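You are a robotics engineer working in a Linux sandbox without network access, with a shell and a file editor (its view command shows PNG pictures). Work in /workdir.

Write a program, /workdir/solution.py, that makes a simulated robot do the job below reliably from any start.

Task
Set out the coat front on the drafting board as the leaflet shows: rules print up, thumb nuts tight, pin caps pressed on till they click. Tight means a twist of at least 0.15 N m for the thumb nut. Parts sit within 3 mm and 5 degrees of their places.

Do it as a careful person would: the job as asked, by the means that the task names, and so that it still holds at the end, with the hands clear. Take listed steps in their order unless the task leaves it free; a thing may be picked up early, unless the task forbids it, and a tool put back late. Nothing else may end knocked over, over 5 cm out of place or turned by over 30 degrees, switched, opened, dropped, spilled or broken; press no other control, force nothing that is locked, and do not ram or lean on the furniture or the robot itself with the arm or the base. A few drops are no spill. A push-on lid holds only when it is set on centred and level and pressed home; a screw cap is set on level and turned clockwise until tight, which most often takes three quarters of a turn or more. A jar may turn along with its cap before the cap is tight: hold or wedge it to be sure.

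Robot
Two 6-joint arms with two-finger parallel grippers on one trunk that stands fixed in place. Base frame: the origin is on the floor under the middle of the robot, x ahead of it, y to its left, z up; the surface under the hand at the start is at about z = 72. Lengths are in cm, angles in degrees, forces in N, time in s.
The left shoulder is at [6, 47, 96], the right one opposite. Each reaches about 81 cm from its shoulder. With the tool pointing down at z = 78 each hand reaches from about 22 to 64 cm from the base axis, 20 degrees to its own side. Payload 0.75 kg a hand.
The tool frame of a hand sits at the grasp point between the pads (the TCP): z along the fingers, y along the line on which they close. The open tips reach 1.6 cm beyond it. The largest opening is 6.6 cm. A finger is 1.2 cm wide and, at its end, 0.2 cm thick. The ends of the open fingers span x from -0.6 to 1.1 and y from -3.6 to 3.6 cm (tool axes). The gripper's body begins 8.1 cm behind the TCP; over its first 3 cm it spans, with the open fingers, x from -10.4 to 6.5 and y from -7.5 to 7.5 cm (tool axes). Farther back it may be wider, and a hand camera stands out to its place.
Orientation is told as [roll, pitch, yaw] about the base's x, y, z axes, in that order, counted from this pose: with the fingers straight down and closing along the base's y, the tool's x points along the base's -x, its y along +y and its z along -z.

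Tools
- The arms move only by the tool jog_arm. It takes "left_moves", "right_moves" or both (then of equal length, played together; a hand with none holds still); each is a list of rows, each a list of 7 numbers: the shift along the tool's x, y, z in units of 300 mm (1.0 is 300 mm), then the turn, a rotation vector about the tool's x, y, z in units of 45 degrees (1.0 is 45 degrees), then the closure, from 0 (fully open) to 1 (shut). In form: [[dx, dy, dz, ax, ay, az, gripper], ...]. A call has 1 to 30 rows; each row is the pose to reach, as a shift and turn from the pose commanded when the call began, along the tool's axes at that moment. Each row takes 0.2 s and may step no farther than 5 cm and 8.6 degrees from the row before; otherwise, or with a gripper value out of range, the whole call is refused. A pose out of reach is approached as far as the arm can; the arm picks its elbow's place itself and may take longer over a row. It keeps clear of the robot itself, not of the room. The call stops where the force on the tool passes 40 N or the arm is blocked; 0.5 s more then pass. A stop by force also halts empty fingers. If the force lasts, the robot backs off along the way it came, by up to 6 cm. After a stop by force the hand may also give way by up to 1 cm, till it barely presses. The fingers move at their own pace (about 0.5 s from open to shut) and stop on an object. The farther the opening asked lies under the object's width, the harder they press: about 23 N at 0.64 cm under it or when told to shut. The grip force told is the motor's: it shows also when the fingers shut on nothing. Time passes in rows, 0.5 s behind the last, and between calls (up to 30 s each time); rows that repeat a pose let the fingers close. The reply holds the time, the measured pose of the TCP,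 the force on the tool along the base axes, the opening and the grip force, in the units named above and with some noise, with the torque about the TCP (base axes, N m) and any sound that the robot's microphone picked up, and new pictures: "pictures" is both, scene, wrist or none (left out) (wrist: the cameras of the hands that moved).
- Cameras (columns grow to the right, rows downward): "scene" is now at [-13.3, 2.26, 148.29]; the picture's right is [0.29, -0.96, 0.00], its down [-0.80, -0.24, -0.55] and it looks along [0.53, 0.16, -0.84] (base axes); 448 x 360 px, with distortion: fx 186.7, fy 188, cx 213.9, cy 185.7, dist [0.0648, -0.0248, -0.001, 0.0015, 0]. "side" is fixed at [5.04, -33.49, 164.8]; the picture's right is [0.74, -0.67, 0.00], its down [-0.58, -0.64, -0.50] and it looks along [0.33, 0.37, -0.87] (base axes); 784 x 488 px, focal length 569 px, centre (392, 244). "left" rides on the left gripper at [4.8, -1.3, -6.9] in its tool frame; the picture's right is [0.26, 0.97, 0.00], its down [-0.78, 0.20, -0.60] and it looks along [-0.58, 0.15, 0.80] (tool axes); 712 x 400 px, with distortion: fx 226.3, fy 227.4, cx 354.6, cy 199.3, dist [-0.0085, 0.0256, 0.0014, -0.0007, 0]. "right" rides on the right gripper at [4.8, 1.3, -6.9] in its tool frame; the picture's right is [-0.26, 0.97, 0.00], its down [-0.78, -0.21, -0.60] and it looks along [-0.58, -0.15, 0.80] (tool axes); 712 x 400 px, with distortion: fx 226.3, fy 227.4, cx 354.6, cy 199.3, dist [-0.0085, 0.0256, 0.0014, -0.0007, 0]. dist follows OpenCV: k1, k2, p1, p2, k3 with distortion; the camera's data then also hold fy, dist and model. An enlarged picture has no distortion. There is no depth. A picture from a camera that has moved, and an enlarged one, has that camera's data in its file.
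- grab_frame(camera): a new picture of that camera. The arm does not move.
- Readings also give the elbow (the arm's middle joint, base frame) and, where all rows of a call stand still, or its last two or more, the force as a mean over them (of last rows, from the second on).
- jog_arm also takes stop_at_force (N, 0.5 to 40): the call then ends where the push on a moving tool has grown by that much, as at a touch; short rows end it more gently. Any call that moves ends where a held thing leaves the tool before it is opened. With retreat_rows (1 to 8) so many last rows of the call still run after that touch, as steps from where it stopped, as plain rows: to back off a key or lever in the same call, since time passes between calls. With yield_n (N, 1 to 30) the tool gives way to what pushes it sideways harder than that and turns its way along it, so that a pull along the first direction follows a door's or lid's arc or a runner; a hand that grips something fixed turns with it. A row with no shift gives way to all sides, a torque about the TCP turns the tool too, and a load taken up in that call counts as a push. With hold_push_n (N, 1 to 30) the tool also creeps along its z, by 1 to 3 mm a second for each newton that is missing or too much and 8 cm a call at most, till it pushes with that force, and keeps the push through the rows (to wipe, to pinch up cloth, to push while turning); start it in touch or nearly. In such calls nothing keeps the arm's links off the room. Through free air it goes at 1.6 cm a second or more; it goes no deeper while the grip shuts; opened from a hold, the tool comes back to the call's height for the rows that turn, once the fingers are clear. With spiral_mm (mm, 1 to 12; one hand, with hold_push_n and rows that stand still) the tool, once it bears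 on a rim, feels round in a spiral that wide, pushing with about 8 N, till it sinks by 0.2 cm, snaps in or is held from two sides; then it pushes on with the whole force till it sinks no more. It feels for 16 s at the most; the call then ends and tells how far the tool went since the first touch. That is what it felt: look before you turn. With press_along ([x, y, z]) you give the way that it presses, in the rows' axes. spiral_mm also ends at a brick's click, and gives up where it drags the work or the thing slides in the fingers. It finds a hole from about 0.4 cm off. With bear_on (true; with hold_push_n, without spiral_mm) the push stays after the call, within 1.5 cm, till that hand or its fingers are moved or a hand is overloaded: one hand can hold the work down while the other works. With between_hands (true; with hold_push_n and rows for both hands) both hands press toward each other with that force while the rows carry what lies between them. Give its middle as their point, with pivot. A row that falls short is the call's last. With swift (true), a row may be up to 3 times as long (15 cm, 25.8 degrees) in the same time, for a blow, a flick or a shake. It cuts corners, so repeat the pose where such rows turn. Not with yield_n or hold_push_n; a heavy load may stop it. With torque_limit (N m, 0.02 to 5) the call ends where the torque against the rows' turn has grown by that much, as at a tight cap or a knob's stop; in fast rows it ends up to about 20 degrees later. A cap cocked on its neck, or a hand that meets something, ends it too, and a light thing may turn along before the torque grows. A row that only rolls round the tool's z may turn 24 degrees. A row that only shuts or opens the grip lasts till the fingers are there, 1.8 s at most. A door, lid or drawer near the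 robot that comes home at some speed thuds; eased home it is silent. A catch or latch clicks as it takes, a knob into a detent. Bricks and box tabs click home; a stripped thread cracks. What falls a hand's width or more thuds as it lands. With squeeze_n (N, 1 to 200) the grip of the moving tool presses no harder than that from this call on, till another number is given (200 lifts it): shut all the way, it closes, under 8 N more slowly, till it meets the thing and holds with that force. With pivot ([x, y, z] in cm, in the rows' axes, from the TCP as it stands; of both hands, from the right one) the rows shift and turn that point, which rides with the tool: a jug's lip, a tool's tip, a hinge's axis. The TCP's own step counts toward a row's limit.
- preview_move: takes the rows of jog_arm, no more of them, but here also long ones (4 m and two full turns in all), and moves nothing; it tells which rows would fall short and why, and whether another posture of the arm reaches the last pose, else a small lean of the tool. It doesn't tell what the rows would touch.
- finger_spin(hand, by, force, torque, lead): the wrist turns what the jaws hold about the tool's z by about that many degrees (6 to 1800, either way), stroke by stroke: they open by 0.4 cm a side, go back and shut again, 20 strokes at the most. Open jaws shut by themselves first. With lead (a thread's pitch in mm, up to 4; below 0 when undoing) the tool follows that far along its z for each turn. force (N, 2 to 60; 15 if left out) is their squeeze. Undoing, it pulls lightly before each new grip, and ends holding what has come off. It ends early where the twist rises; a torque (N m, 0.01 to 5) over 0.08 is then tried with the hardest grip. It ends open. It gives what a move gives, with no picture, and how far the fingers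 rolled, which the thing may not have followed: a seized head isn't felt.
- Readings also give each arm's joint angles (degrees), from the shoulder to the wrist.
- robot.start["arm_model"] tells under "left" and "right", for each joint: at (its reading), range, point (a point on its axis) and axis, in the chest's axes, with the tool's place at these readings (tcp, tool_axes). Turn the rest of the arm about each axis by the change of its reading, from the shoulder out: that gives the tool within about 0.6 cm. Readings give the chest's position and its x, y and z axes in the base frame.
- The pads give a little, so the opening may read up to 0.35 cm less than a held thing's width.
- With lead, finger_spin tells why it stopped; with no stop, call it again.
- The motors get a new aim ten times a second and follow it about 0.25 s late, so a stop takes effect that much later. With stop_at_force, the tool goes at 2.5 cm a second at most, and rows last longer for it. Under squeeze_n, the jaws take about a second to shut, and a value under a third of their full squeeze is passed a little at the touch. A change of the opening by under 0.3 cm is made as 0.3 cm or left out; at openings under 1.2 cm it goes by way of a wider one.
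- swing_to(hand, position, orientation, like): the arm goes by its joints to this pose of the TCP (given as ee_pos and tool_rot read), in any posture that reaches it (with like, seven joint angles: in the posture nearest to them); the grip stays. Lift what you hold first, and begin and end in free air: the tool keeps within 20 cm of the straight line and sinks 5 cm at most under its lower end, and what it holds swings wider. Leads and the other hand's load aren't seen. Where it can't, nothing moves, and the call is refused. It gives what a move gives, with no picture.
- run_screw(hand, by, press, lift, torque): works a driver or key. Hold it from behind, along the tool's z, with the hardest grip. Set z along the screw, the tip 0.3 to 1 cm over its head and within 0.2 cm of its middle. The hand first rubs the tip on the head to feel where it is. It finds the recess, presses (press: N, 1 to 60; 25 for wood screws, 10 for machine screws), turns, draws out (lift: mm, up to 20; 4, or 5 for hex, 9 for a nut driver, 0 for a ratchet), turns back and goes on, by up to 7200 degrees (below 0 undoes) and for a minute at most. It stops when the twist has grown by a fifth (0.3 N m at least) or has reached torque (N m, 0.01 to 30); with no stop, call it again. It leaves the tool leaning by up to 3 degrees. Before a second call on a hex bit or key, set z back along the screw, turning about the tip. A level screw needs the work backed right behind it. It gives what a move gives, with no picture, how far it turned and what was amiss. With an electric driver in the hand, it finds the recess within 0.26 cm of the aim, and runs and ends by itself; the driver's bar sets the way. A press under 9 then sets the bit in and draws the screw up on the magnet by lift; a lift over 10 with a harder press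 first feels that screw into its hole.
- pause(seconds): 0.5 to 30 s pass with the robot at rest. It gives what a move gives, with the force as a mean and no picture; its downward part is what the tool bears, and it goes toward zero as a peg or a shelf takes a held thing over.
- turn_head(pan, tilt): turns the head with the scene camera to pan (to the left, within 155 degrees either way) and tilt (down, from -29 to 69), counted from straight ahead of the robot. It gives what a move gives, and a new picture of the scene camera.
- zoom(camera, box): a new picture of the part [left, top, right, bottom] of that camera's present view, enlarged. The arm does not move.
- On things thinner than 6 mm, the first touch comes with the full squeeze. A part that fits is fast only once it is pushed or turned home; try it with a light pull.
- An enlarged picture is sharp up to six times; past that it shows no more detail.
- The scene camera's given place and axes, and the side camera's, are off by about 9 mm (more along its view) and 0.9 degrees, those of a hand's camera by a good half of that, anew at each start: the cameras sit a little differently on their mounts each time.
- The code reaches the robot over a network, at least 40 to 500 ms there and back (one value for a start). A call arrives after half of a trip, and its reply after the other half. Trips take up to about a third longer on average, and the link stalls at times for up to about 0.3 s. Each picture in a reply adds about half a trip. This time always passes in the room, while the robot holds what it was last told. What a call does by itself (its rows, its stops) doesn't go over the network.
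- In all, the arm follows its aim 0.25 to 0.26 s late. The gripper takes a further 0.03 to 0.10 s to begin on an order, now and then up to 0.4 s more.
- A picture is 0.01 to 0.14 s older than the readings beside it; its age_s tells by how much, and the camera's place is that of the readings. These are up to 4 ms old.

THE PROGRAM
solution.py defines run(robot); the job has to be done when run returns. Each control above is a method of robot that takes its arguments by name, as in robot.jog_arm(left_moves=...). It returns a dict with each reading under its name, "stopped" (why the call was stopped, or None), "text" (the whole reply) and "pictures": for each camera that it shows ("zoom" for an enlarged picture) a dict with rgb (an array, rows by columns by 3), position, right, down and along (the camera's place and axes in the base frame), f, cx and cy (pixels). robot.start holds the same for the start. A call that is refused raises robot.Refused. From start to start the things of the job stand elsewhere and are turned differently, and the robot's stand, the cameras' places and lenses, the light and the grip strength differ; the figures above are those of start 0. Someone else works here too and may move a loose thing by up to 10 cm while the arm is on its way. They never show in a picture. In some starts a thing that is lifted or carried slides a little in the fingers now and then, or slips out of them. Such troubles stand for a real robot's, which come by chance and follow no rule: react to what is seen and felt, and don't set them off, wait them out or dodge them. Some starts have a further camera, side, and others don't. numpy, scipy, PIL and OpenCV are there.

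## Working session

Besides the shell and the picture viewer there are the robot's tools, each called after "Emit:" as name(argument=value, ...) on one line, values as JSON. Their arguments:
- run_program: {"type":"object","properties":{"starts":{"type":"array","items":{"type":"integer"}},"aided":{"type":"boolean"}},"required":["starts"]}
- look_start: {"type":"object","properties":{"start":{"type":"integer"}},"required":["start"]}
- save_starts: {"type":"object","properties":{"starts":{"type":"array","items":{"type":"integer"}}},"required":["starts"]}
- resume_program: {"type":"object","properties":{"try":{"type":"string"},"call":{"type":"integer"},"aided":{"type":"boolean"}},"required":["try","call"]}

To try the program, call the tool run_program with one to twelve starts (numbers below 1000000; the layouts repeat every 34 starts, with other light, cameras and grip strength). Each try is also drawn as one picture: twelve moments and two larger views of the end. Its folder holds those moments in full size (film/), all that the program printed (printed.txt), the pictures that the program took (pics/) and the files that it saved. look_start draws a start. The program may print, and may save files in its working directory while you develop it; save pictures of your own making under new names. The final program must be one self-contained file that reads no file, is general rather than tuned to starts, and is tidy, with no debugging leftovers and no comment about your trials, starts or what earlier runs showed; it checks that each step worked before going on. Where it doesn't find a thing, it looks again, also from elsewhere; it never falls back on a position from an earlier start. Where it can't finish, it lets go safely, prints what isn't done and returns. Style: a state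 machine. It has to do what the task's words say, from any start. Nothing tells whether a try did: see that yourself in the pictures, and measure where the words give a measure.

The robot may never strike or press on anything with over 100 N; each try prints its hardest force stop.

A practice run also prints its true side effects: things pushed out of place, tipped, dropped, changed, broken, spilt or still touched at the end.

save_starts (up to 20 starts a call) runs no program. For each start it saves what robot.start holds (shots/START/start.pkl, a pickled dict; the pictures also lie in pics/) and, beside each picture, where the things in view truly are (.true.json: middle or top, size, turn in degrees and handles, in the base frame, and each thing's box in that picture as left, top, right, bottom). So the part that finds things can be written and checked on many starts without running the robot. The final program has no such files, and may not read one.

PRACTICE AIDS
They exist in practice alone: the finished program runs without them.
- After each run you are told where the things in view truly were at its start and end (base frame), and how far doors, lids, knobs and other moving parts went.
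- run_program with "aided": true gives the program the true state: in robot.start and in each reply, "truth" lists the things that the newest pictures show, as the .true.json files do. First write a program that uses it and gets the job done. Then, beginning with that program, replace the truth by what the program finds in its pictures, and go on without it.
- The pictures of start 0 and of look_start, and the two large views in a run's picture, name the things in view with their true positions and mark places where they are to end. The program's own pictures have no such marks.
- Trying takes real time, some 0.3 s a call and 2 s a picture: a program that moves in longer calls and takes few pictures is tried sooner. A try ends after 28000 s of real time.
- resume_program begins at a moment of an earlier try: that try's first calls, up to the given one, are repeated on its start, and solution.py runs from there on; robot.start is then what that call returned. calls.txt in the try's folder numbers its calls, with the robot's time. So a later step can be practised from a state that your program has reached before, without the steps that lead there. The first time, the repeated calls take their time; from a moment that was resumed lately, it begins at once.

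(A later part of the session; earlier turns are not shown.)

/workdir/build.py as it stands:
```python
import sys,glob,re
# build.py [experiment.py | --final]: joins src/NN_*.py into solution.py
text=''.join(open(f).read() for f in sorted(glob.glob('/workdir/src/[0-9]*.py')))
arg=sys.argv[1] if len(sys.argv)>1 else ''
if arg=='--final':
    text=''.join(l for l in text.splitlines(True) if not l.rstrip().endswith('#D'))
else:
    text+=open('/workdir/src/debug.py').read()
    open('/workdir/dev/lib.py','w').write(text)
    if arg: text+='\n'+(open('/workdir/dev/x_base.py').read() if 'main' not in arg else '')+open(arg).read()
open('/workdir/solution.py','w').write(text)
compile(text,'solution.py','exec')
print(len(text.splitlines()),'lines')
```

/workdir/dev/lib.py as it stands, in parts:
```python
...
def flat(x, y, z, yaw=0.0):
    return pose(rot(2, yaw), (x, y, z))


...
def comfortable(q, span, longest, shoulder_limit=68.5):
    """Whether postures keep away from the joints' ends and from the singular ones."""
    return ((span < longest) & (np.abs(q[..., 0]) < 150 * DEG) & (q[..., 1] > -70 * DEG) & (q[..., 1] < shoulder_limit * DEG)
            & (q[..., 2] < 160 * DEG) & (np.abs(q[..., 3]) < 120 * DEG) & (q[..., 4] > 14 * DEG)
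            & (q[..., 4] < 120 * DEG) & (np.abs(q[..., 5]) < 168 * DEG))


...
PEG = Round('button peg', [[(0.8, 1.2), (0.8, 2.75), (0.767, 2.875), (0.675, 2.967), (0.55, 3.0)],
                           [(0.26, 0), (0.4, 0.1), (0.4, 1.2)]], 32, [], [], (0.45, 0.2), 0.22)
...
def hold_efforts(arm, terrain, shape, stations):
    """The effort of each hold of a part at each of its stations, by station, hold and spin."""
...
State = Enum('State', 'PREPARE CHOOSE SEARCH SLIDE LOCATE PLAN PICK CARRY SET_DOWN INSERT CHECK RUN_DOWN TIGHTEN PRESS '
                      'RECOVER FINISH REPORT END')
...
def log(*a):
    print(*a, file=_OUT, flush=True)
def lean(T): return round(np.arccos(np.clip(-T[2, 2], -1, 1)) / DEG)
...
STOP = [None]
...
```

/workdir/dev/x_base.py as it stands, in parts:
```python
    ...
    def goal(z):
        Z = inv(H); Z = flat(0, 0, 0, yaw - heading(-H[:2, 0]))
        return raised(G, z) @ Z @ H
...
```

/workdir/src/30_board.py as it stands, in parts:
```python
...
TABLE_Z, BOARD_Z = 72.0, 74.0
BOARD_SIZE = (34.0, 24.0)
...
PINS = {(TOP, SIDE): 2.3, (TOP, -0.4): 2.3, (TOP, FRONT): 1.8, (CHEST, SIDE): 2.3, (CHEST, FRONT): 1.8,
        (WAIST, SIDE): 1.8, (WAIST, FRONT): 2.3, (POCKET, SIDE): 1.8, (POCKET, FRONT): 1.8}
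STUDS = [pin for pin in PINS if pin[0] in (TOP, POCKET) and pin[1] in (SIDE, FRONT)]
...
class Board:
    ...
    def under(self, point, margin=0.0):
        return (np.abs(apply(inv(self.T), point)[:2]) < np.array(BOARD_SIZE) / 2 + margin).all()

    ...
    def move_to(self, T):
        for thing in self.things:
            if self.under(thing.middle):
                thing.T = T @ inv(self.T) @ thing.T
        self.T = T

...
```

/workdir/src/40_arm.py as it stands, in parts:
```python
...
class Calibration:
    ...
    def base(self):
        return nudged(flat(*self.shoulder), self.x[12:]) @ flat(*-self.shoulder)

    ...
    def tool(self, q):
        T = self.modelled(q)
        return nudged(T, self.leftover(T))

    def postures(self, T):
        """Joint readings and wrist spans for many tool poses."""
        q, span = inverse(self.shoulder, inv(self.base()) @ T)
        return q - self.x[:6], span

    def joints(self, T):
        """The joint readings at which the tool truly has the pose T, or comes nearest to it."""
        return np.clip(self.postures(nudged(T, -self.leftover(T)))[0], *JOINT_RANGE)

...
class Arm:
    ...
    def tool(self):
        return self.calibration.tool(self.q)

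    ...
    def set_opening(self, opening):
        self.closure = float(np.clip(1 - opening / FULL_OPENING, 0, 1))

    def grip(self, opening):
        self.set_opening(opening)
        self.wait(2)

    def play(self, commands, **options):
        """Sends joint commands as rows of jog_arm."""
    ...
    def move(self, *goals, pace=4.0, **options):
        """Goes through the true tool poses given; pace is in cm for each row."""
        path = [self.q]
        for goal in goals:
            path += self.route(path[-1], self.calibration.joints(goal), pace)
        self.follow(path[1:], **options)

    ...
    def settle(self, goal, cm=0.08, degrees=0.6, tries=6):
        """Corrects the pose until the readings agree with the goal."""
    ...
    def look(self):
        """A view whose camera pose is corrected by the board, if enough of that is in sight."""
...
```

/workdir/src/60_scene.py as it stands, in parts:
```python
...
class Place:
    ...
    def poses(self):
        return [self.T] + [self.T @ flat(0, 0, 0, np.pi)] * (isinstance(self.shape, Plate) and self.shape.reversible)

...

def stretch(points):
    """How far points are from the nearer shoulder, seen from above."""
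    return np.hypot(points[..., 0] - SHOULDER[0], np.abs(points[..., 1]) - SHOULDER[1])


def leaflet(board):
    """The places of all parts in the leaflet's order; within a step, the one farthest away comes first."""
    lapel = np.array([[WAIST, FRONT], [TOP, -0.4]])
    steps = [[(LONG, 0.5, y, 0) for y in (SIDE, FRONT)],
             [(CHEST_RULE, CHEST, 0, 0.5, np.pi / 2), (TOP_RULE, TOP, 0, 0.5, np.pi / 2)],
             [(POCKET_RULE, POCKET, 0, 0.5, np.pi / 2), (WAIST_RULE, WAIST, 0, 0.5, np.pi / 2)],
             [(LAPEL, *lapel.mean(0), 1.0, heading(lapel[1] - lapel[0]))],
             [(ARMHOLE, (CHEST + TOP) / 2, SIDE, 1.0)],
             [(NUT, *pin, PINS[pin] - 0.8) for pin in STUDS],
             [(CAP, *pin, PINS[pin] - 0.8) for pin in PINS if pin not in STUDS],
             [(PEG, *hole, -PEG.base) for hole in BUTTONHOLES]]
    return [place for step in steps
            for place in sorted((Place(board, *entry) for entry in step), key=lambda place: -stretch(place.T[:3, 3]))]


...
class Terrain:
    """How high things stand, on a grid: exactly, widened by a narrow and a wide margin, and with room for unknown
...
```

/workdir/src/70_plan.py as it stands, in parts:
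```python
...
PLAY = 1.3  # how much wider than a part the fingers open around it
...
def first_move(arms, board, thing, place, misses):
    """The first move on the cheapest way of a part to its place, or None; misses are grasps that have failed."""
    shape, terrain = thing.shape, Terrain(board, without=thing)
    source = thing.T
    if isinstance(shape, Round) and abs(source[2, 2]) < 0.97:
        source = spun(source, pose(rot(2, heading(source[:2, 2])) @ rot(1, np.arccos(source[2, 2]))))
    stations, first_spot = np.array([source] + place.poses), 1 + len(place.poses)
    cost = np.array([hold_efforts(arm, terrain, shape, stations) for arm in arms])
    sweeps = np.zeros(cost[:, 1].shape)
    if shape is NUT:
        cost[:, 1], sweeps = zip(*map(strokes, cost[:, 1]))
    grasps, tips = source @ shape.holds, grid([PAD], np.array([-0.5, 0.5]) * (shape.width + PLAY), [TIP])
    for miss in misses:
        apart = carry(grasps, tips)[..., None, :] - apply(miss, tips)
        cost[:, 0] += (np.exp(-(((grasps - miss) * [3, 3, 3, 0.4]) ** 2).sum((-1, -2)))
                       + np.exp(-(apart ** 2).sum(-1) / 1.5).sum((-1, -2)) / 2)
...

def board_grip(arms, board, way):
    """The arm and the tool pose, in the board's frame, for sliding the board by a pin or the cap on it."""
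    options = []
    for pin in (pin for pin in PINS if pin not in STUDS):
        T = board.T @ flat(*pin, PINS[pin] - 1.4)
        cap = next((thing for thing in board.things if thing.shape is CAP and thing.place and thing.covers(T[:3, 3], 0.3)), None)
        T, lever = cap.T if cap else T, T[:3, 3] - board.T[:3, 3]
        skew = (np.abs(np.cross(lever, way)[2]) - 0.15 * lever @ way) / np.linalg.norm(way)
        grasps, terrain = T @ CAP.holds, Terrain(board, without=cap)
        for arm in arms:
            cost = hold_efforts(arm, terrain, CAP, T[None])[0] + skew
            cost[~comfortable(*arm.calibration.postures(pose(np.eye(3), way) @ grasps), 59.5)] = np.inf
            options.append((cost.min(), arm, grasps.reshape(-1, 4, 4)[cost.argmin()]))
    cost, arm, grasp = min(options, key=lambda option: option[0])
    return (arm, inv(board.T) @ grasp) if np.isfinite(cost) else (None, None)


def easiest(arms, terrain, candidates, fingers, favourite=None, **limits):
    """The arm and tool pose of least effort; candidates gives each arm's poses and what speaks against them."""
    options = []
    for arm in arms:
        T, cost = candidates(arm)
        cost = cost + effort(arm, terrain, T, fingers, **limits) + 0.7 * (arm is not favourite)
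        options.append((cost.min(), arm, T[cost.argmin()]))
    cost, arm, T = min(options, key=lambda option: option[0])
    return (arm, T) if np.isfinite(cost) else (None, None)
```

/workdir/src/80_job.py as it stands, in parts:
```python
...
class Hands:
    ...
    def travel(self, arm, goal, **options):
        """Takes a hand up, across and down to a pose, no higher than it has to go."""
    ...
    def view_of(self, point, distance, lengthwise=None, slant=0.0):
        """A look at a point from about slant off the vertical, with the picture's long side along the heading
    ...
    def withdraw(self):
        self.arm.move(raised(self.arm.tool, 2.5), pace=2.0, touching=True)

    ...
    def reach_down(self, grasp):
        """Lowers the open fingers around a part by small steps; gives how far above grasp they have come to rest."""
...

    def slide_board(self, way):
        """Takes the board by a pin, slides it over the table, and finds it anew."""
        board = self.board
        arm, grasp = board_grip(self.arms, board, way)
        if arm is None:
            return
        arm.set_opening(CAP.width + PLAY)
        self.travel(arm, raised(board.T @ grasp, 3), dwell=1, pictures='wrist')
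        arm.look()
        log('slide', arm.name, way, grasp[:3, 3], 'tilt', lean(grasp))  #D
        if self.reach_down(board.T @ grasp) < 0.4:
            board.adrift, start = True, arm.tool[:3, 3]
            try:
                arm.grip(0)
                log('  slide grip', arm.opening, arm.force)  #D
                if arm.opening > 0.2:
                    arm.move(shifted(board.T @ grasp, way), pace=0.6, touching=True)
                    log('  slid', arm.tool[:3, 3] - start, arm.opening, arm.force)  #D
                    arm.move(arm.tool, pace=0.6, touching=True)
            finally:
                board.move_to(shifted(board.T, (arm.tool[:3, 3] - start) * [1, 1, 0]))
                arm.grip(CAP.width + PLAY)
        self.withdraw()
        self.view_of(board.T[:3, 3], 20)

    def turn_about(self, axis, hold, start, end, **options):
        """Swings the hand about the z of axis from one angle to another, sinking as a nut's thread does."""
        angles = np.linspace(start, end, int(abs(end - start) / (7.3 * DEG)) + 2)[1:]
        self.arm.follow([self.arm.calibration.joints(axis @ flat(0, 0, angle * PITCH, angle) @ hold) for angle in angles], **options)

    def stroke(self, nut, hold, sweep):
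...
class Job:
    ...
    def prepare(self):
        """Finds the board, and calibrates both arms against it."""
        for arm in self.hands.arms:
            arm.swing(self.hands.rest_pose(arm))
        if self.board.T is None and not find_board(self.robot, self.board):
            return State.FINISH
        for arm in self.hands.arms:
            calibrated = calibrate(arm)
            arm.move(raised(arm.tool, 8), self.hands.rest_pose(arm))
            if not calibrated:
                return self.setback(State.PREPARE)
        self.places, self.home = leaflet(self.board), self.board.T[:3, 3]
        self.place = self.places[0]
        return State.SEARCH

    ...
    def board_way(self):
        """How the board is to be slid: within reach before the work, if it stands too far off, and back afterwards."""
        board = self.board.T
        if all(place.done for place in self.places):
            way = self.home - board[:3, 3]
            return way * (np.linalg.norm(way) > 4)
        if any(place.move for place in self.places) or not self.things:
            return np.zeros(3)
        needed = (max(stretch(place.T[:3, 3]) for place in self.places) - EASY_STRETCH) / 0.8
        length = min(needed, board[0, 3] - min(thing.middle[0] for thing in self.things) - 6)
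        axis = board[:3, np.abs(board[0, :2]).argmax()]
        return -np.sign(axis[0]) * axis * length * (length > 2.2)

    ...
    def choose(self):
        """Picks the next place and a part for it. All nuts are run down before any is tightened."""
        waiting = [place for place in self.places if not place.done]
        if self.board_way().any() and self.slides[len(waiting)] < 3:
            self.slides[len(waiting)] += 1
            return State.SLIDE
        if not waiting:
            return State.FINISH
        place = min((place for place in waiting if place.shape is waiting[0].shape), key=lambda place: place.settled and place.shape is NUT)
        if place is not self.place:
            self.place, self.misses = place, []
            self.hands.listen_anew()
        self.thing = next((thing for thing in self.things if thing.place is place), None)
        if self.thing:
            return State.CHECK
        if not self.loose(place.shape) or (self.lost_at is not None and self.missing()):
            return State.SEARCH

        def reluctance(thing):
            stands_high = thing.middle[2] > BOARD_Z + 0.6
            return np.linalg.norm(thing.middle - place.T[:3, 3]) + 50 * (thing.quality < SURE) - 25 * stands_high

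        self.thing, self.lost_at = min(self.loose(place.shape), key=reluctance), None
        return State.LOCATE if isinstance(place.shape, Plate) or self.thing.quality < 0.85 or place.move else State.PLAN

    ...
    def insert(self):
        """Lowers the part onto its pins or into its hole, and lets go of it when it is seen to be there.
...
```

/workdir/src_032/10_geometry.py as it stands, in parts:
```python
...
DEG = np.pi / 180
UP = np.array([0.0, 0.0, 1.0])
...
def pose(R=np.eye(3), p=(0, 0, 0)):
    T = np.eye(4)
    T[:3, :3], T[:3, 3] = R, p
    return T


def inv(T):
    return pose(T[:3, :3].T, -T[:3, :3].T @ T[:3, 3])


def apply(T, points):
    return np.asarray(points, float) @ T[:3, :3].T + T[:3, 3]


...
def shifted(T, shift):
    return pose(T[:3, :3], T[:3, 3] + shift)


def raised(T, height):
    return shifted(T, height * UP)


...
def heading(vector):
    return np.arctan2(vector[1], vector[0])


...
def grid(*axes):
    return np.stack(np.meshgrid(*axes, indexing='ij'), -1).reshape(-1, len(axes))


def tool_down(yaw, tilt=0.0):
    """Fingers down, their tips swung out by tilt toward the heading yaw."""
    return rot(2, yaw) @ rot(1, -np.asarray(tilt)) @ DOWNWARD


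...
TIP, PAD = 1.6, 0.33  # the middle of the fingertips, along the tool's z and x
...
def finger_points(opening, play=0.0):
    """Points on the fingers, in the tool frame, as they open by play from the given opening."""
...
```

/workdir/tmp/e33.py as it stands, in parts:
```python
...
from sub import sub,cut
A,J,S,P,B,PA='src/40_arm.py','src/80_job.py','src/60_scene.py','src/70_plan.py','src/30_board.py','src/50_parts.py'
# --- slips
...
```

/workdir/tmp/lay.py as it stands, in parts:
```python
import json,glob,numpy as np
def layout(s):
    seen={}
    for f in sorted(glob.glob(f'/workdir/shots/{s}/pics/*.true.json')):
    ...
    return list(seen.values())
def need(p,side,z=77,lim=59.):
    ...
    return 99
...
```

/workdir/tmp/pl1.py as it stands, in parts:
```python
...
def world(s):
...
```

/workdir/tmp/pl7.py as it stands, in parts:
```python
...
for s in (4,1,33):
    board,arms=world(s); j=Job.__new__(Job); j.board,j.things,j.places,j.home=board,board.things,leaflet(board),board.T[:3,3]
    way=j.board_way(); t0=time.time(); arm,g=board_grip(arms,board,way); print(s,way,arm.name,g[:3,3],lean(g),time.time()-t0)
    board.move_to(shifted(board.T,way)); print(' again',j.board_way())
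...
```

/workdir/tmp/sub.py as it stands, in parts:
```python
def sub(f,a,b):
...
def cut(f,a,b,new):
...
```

View /workdir/runs/034_start4/film.png

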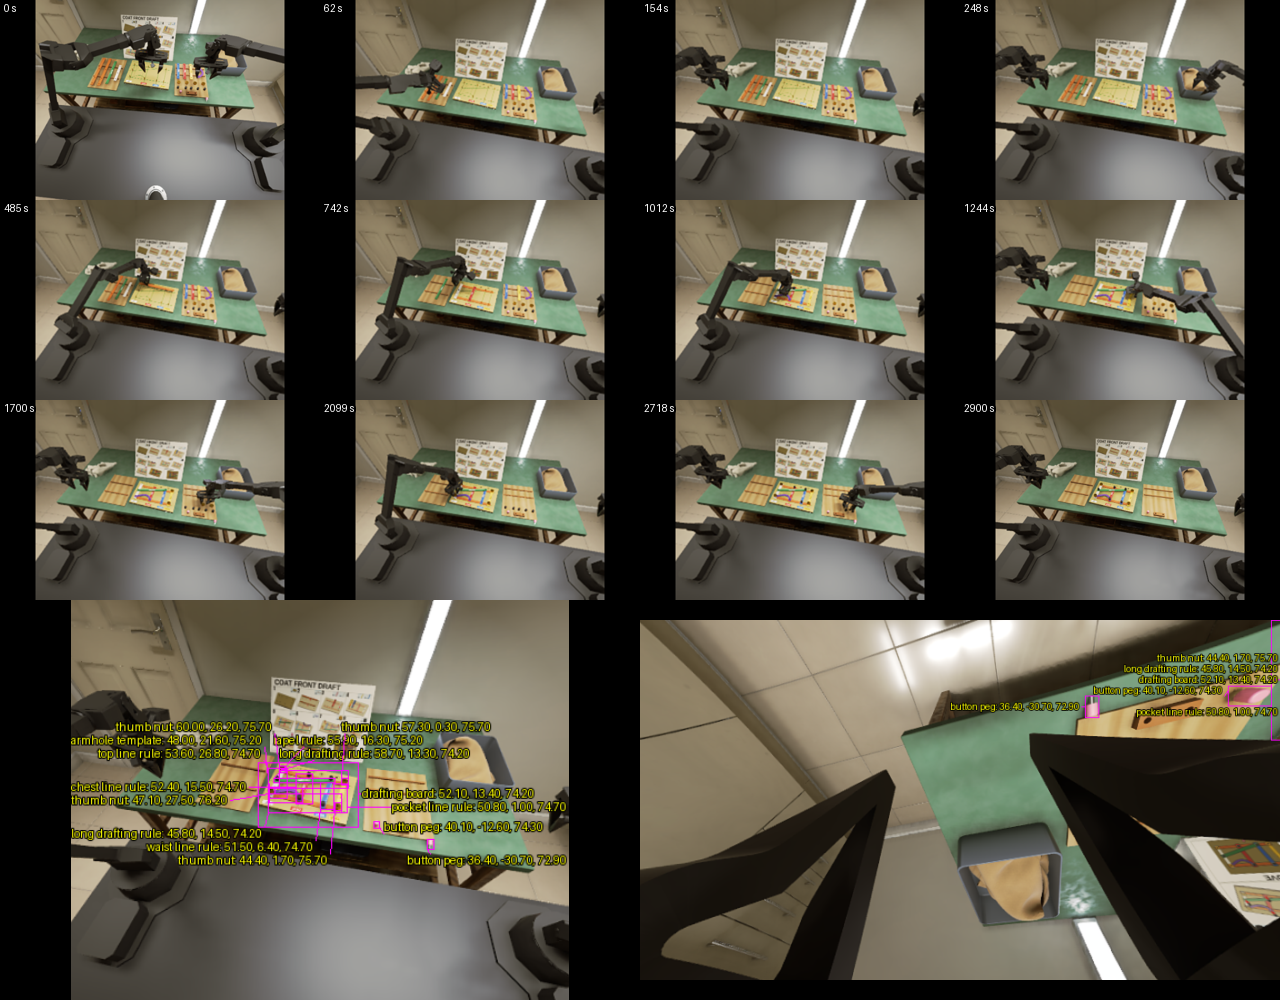

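```bash
cd /workdir && grep -n "checkpoint" runs/034_start4/out.txt | head -3; python3 - <<'E'
import sys; sys.path.insert(0,'tmp')
from sub import sub,cut
A,J,S,P,B='src/40_arm.py','src/80_job.py','src/60_scene.py','src/70_plan.py','src/30_board.py'
cut(S,"def stretch(points)","def leaflet(",'''def stretch(arms, place):
    """How far a place is from the nearer shoulder, seen from above."""
    return min(np.linalg.norm((place.T[:3, 3] - apply(arm.calibration.base(), arm.shoulder))[:2]) for arm in arms)


''')
sub(S,"def leaflet(board):","def leaflet(board, arms):")
sub(S,"-stretch(place.T[:3, 3])","-stretch(arms, place)")
sub(J,"leaflet(self.board)","leaflet(self.board, self.hands.arms)")
sub(J,"stretch(place.T[:3, 3])","stretch(self.hands.arms, place)")
sub(J,"return way * (np.linalg.norm(way) > 4)","return way * (np.linalg.norm(way) > 3.5)")
sub(J,"self.slides[len(waiting)] < 3","self.slides[len(waiting)] < 5")
sub(P,'''    stations, first_spot = np.array([source] + place.poses), 1 + len(place.poses)
''','''    sunk = (BOARD_Z if board.under(thing.middle) else TABLE_Z) - apply(source, shape.hull)[:, 2].min()
    stations, first_spot = np.array([raised(source, np.clip(sunk, 0, 0.3))] + place.poses), 1 + len(place.poses)
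''')
cut(P,"def board_grip(","def easiest(",'''def board_grip(arms, board, way):
    """The arm, its pose in the board's frame and its opening for sliding the board: the fingers take a pin to draw it
    closer, and stand shut behind its edge to push it away."""
    along = board.T[:3, :3].T @ way / np.linalg.norm(way)
    if way[0] < 0:
        tips, opening = np.array([(*pin, top - 1.3) for pin, top in PINS.items() if pin not in STUDS]), 0.6 + PLAY
    else:
        tips, opening = np.array([-along * (1.4 + (np.array(BOARD_SIZE) / 2 / np.abs(along[:2])).min()) - 1.3 * UP]), 0.0
    k, yaw, tilt = grid(np.arange(len(tips)), heading(along) + np.array([-90, 90]) * DEG, np.arange(-30, 31, 5) * DEG).T
    R, tips = tool_down(yaw, tilt), tips[k.astype(int)]
    T, skew = board.T @ poses(R, tips - R @ [PAD, 0, TIP]), np.abs(np.cross(tips, along)[:, 2]) - 0.15 * tips @ along

    def candidates(arm):
        return T, np.where(comfortable(*arm.calibration.postures(pose(np.eye(3), 1.3 * way) @ T), 59.8), skew, np.inf)

    arm, grasp = easiest(arms, Terrain(board), candidates, finger_points(opening))
    return arm, inv(board.T) @ grasp if arm else None, opening


''')
cut(J,"    def slide_board(","    def turn_about(",'''    def slide_board(self, way):
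        """Slides the board over the table, and finds it anew."""
        board = self.board
        arm, grasp, opening = board_grip(self.arms, board, way)
        if arm is None:
            return
        arm.set_opening(opening)
        self.travel(arm, raised(board.T @ grasp, 3.5), dwell=1, pictures='wrist')
        arm.look()
        log('slide', arm.name, way, grasp[:3, 3], 'tilt', lean(grasp), opening)  #D
        grasp, gap = board.T @ grasp, way / np.linalg.norm(way) * (opening == 0)
        arm.settle(raised(grasp, 1.6), 0.15, 1.0, 3)
        if self.reach_down(grasp) < 0.4:
            board.adrift, goal = True, shifted(grasp, way + gap)
            try:
                arm.grip(0)
                log('  slide grip', arm.opening, arm.force)  #D
                arm.move(goal, pace=0.6, touching=True)
                lag = goal[:3, 3] - arm.tool[:3, 3]
                log('  slid', lag, arm.opening, arm.force)  #D
                arm.play([arm.command + arm.calibration.joints(shifted(goal, 0.8 * lag)) - arm.calibration.joints(goal)] * 3)
                log('  slid', goal[:3, 3] - arm.tool[:3, 3], arm.opening, arm.force)  #D
                arm.move(shifted(arm.tool, -0.5 * gap), pace=0.6, touching=True)
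            finally:
                board.move_to(shifted(board.T, (arm.tool[:3, 3] - grasp[:3, 3] - gap) * [1, 1, 0]))
                arm.grip(opening)
        self.withdraw()
        self.view_of(board.T[:3, 3], 20)

''')
E
sed -i 's/leaflet(board)/leaflet(board,arms)/' tmp/pl1.py tmp/pl4.py tmp/pl7.py; sed -i 's/j.board,j.things/j.hands=Rb(); j.hands.arms=arms; j.board,j.things/; s/arm,g=board_grip/arm,g,o=board_grip/g' tmp/pl7.py; python3 build.py; python3 tmp/pl7.py; grep -n "def tool_down" -A6 src/10_geometry.py;  grep -n "def heading" -A3 src/10_geometry.py; cat dev/x_base.py | head -20; ls dev
```

```text
13:== checkpoint call 40 t 154.2 SEARCH 0 long rule
131:== checkpoint call 122 t 341.9 CHOOSE 0 long rule
141:== checkpoint call 133 t 363.6 CHOOSE 0 long rule
2221 lines
4 [-8.27  0.87  0.  ] left [1.77 6.5  2.6 ] 0 0.041873931884765625
 again [ 0. -0. -0.]
 back [ 8.27 -0.87  0.  ] left [-0.33 13.4   0.3 ] 0
1 [-3.66 -0.13 -0.  ] left [ 2.43 -6.5   2.1 ] 0 0.057147979736328125
 again [-0. -0. -0.]
 back [3.66 0.13 0.  ] left [  0.33 -13.4    0.3 ] 0
33 [-4.59 -0.   -0.  ] left [ 2.43 -6.5   2.1 ] 0 0.06647038459777832
 again [-0. -0. -0.]
 back [4.59 0.   0.  ] left [  0.33 -13.4    0.3 ] 0
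104:def tool_down(yaw, tilt=0.0):
105-    """Fingers down, their tips swung out by tilt toward the heading yaw."""
106-    return rot(2, yaw) @ rot(1, -np.asarray(tilt)) @ DOWNWARD
107-
108-
109-def twists_about(centre, axes, point):
110-    """Twists at point (columns) for unit shifts along, and turns about, axes through centre."""
75:def heading(vector):
76-    return np.arctan2(vector[1], vector[0])
77-
78-
def prepare(robot):
    state = restore(robot)
    if state: return state
    board = Board()
    arms = {n: Arm(robot, n, board) for n in ('left', 'right')}
    for a in arms.values(): a.swing(parked(a))
    assert find_board(robot, board)
    things = true_things(robot, board)
    for a in arms.values():
        a.read(robot.pause(seconds=.5))
        calibrate(a)
        a.move(raised(a.tool, 8), parked(a))
    state = dict(board=board, L=arms['left'], R=arms['right'], things=things)
    checkpoint(robot, state, 'calibrated')
    return state
def parked(a): return pose(tool_down(0), (30, 50 * a.side, 100))
def zoomed(arm, view, point, radius):
    u = view.project(point)
    r = max(radius * view.focal[0] / apply(inv(view.camera), point)[2], 33)
    lo, hi = np.maximum(u - r * np.array([1.3, 1]), 0), np.minimum(u + r * np.array([1.3, 1]), [712, 400])
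a_main.py
b_main.py
base0.py
base1.py
fr0.py
kin0.py
lib.py
trk0.py
x1.py
x2.py
x3.py
x4.py
x5.py
x6.py
x7.py
x8.py
x9_main.py
x_base.py
x_survey.py
```

```bash
cd /workdir && cat > dev/c_main.py <<'E'
def _hook(job):
    if job.state.name == 'LOCATE':
        for p in job.places: p.done = True
        log('HOOK board at', job.board.T[:3, 3], 'home', job.home)
        job.state = State.CHOOSE
    return False
STOP[0] = _hook
E
python3 build.py dev/c_main.py
```

```text
2229 lines
```

Emit:
resume_program(try="034_start4", call=122)

```text
start 4: the program ran to its end; ended at 482 s after 102 calls; force stops 6, the hardest at 42 N; side effects: none; picture: runs/035_start4/film.png
truly, at the start (base frame, cm): drafting board middle [55.8, 11.7, 74.2], turned 84.0 degrees; long drafting rule middle [55.3, 51.9, 73.8], turned -3.0 degrees; long drafting rule middle [55.0, 46.7, 73.8], turned -3.0 degrees; top line rule middle [54.5, 36.3, 73.8], turned -3.0 degrees; chest line rule middle [61.0, -16.0, 73.8], turned 0.0 degrees; waist line rule middle [61.0, -11.0, 73.8], turned 0.0 degrees; pocket line rule middle [61.0, -21.0, 73.8], turned 0.0 degrees; lapel rule middle [54.7, 41.5, 73.8], turned -3.0 degrees; armhole template middle [61.6, -28.1, 73.8], turned 0.0 degrees; button peg middle [36.4, -30.7, 72.9], turned -86.0 degrees; button peg middle [40.1, -12.6, 74.3], turned -83.0 degrees; thumb nut middle [49.5, -11.5, 73.5], turned 90.0 degrees; thumb nut middle [49.5, -17.5, 73.5], turned 90.0 degrees; thumb nut middle [49.5, -23.5, 73.5], turned 90.0 degrees; thumb nut middle [49.5, -29.5, 73.5], turned 90.0 degrees; pin cap middle [44.8, -10.9, 73.6], turned 90.0 degrees
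truly, at the end (base frame, cm): drafting board middle [49.5, 14.1, 74.2], turned 85.0 degrees; long drafting rule middle [55.3, 51.9, 73.8], turned -3.0 degrees; long drafting rule middle [55.0, 46.7, 73.8], turned -3.0 degrees; top line rule middle [54.5, 36.3, 73.8], turned -3.0 degrees; chest line rule middle [61.0, -16.0, 73.8], turned 0.0 degrees; waist line rule middle [61.0, -11.0, 73.8], turned 0.0 degrees; pocket line rule middle [61.0, -21.0, 73.8], turned 0.0 degrees; lapel rule middle [54.7, 41.5, 73.8], turned -3.0 degrees; armhole template middle [61.6, -28.1, 73.8], turned 0.0 degrees; button peg middle [36.4, -30.7, 72.9], turned -86.0 degrees; button peg middle [40.1, -12.6, 74.3], turned -83.0 degrees; thumb nut middle [49.5, -11.5, 73.5], turned 90.0 degrees; thumb nut middle [49.5, -17.5, 73.5], turned 90.0 degrees; thumb nut middle [49.5, -23.5, 73.5], turned 90.0 degrees; thumb nut middle [49.5, -29.5, 73.5], turned 90.0 degrees; pin cap middle [44.8, -10.9, 73.6], turned 90.0 degrees
Not done: 1 x sliding the board back
```

```bash
cd /workdir; ./lg 035_start4 "slid|BOARD|CRASH|MISHAP|HOOK|  down" 60 | cut -c1-190
```

```text
slide left [-8.71  0.92  0.  ] [1.77 6.5  2.6 ] tilt 0 1.9
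  down [-0.83  0.54 -2.51  0.19  0.27 -0.08] [ 15.5 -10.9  -5.1]
  slide grip 0.56 [ 5.  -3.5 -2.8]
!! MISHAP <run_path>.Mishap: stopped in row 10 (left hand): the force on the tool passed its limit at 40 N (the readings are from after the stop); the commanded pose is now th
!! BOARD MOVED 142 135 [ 0.54 -3.58 -0.09  0.01 -0.01  0.19]
slide left [-5.49  0.58  0.  ] [1.77 6.5  2.6 ] tilt 0 1.9
  down [-0.31 -0.41 -0.73  0.03 -0.01 -0.  ] [11.7 -7.6 -4.6]
  slide grip 0.56 [11.8 -6.8 -0.8]
  slid [-2.4  -1.03 -0.18] 0.59 [ 24.4 -11.6 -11.6]
  slid [-1.4  -1.14 -0.17] 0.59 [ 26.1  -5.2 -10.9]
!! MISHAP <run_path>.Mishap: a pose was out of reach
HOOK board at [51.12 13.92 74.  ] home [57.4 11.2 74. ]
slide left [ 6.29 -2.72  0.  ] [ 4.05 13.39  0.32] tilt 5 0.0
  down [-1.48  0.21 -0.22  0.23 -0.12 -0.48] [0.6 0.9 3.5]
  slide grip 0.0 [1.3 0.3 2. ]
!! MISHAP <run_path>.Mishap: stopped in row 7 (left hand): the force on the tool passed its limit at 40 N (the readings are from after the stop); the commanded pose is now the
slide left [ 6.73 -2.77  0.  ] [ 3.79 13.4   0.32] tilt 5 0.0
  down [-0.62  0.57 -0.61  0.01 -0.04  0.09] [-5.3  5.2  4.5]
  slide grip 0.0 [-4.5  5.   3. ]
!! MISHAP <run_path>.Mishap: stopped in row 7 (left hand): the force on the tool passed its limit at 40 N (the readings are from after the stop); the commanded pose is now the
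slide left [ 6.78 -2.77  0.  ] [ 4.38 13.21  0.27] tilt 5 0.0
  down [ 0.65 -1.23 -1.01 -0.19  0.06 -0.35] [-6.1  5.2  3.7]
  slide grip 0.0 [-5.5  5.8  3.2]
!! MISHAP <run_path>.Mishap: stopped in row 7 (left hand): the force on the tool passed its limit at 42 N (the readings are from after the stop); the commanded pose is now the
slide left [ 7.   -2.66  0.  ] [ 3.39 13.4   0.32] tilt 5 0.0
  down [-0.71  0.61 -1.6   0.04  0.16  0.17] [0.7 1.3 3. ]
  slide grip 0.0 [0.4 1.3 3.6]
!! MISHAP <run_path>.Mishap: stopped in row 8 (left hand): the force on the tool passed its limit at 41 N (the readings are from after the stop); the commanded pose is now the
slide left [ 6.77 -2.7   0.  ] [ 4.26 13.22  0.27] tilt 5 0.0
  down [ 0.02 -0.88  0.41 -0.06 -0.09 -0.02] [ 1.1 -2.8  1.8]
  slide grip 0.0 [ 2.4 -1.8  2.7]
!! MISHAP <run_path>.Mishap: stopped in row 7 (left hand): the force on the tool passed its limit at 41 N (the readings are from after the stop); the commanded pose is now the
```

```bash
cd /workdir && cat > tmp/pl6.py <<'E'
import sys; sys.path[:0]=['tmp']
from pl1 import *
ang=np.arange(-180,180,5)
f=lambda r:' '.join('%d:%.0f'%(a,v) for a,v in zip(ang,r) if np.isfinite(v))
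for a in sys.argv[1:]:
    s,x,y,t=map(float,a.split(','))
    board,arms=world(int(s)); board.T=shifted(board.T,[x,y,0])@flat(0,0,0,t*DEG)
    places=leaflet(board,arms)
    for place in places[:-2]:
        th=min((t for t in board.things if t.shape is place.shape and not t.place),key=lambda t:np.linalg.norm(t.middle-place.T[:3,3])); th.T=place.T; th.place=place
    place=places[-2]; terrain=Terrain(board)
    for up in (0,0.4,0.7,1.1,1.5):
        print(a,up,place.T[:2,3],'%.1f'%stretch(arms,place),[f(hold_efforts(arm,terrain,PEG,raised(place.T,up)[None]).min(-1)[0]) for arm in arms])
E
python3 build.py; python3 tmp/pl6.py 4,-4.1,1.5,0 4,-4.4,0.5,0 4,0,0,0; grep -h "INSERT button" runs/032*/out.txt runs/034*/out.txt | cut -c20-80 | head -30 | paste - - ; grep -h "CHECK button" runs/032*/out.txt | cut -c18-60 | paste - - -
```

```text
2221 lines
4,-4.1,1.5,0 0 [60.53  3.42] 69.8 ['', '']
4,-4.1,1.5,0 0.4 [60.53  3.42] 69.8 ['', '']
4,-4.1,1.5,0 0.7 [60.53  3.42] 69.8 ['-30:7', '']
4,-4.1,1.5,0 1.1 [60.53  3.42] 69.8 ['-35:4 -30:5 35:3 40:3', '']
4,-4.1,1.5,0 1.5 [60.53  3.42] 69.8 ['-45:6 -40:4 -35:3 -30:5 35:2 40:3 45:4', '']
4,-4.4,0.5,0 0 [60.23  2.42] 70.2 ['', '']
4,-4.4,0.5,0 0.4 [60.23  2.42] 70.2 ['', '']
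4,-4.4,0.5,0 0.7 [60.23  2.42] 70.2 ['', '']
4,-4.4,0.5,0 1.1 [60.23  2.42] 70.2 ['-35:4 35:3 40:3', '-50:9 50:7 55:9']
4,-4.4,0.5,0 1.5 [60.23  2.42] 70.2 ['-45:6 -40:4 -35:3 35:2 40:3 45:4', '-50:8 50:7 55:9']
4,0,0,0 0 [64.63  1.92] 74.0 ['', '']
4,0,0,0 0.4 [64.63  1.92] 74.0 ['', '']
4,0,0,0 0.7 [64.63  1.92] 74.0 ['', '']
4,0,0,0 1.1 [64.63  1.92] 74.0 ['', '']
4,0,0,0 1.5 [64.63  1.92] 74.0 ['', '']
 0 True off 0.14 height -0.10 of 0.75 [-0.1]	 0 True off 0.13 height 1.07 of 0.75 [1.07]
 1 True off 0.09 height -0.03 of 0.75 [-0.03]	 0 True off 0.13 height -0.06 of 0.75 [-0.06]
 0 True off 0.05 height 0.01 of 0.75 [0.01]	 0 True off 0.05 height -0.09 of 0.75 [-0.09]
 0 True off 0.29 height 0.05 of 0.75 [0.05]	 0 True off 0.05 height -0.11 of 0.75 [-0.11]
 0 True off 0.06 height -0.06 of 0.75 [-0.06]	 0 True off 0.10 height -0.06 of 0.75 [-0.06]
 0 True off 0.24 height 1.11 of 0.75 [1.11]	 1 True off 0.03 height -0.01 of 0.75 [-0.01]
 0 True off 0.21 height -0.02 of 0.75 [-0.02]	 0 True off 0.13 height 0.03 of 0.75 [0.03]
 0 True off 0.01 height 0.02 of 0.75 [0.02]	 0 True off 0.08 height -0.08 of 0.75 [-0.08]
 0 True off 0.07 height -0.23 of 0.75 [-0.23]	 0 True off 0.14 height -0.05 of 0.75 [-0.05]
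 0 True off 0.19 height -0.10 of 0.75 [-0.1]	 0 True off 0.04 height -0.05 of 0.75 [-0.05]
0.85 [ 0.96  0.02 -0.46]	0.85 [ 0.92 -0.55 -0.01]	0.91 [ 1.   -0.54  0.04]
0.91 [ 0.01 -0.62  0.34]	0.91 [ 0.59 -0.14 -1.41]	0.77 [ 0.43 -1.11 -0.54]
0.90 [ 0.54 -0.13  0.04]	0.91 [0.84 0.8  0.32]	0.91 [ 0.74 -0.77  0.3 ]
0.88 [ 0.81 -1.31  1.81]	0.86 [ 0.71  0.97 -0.56]	0.90 [-0.1   0.21 -0.29]
0.91 [ 0.51 -0.23 -0.53]	0.91 [-0.14  0.99  0.27]	0.94 [ 0.62  0.04 -0.3 ]
0.90 [ 0.95 -0.73 -0.26]	0.93 [ 0.75 -0.62 -0.1 ]	0.91 [ 0.69 -0.65  0.16]
```

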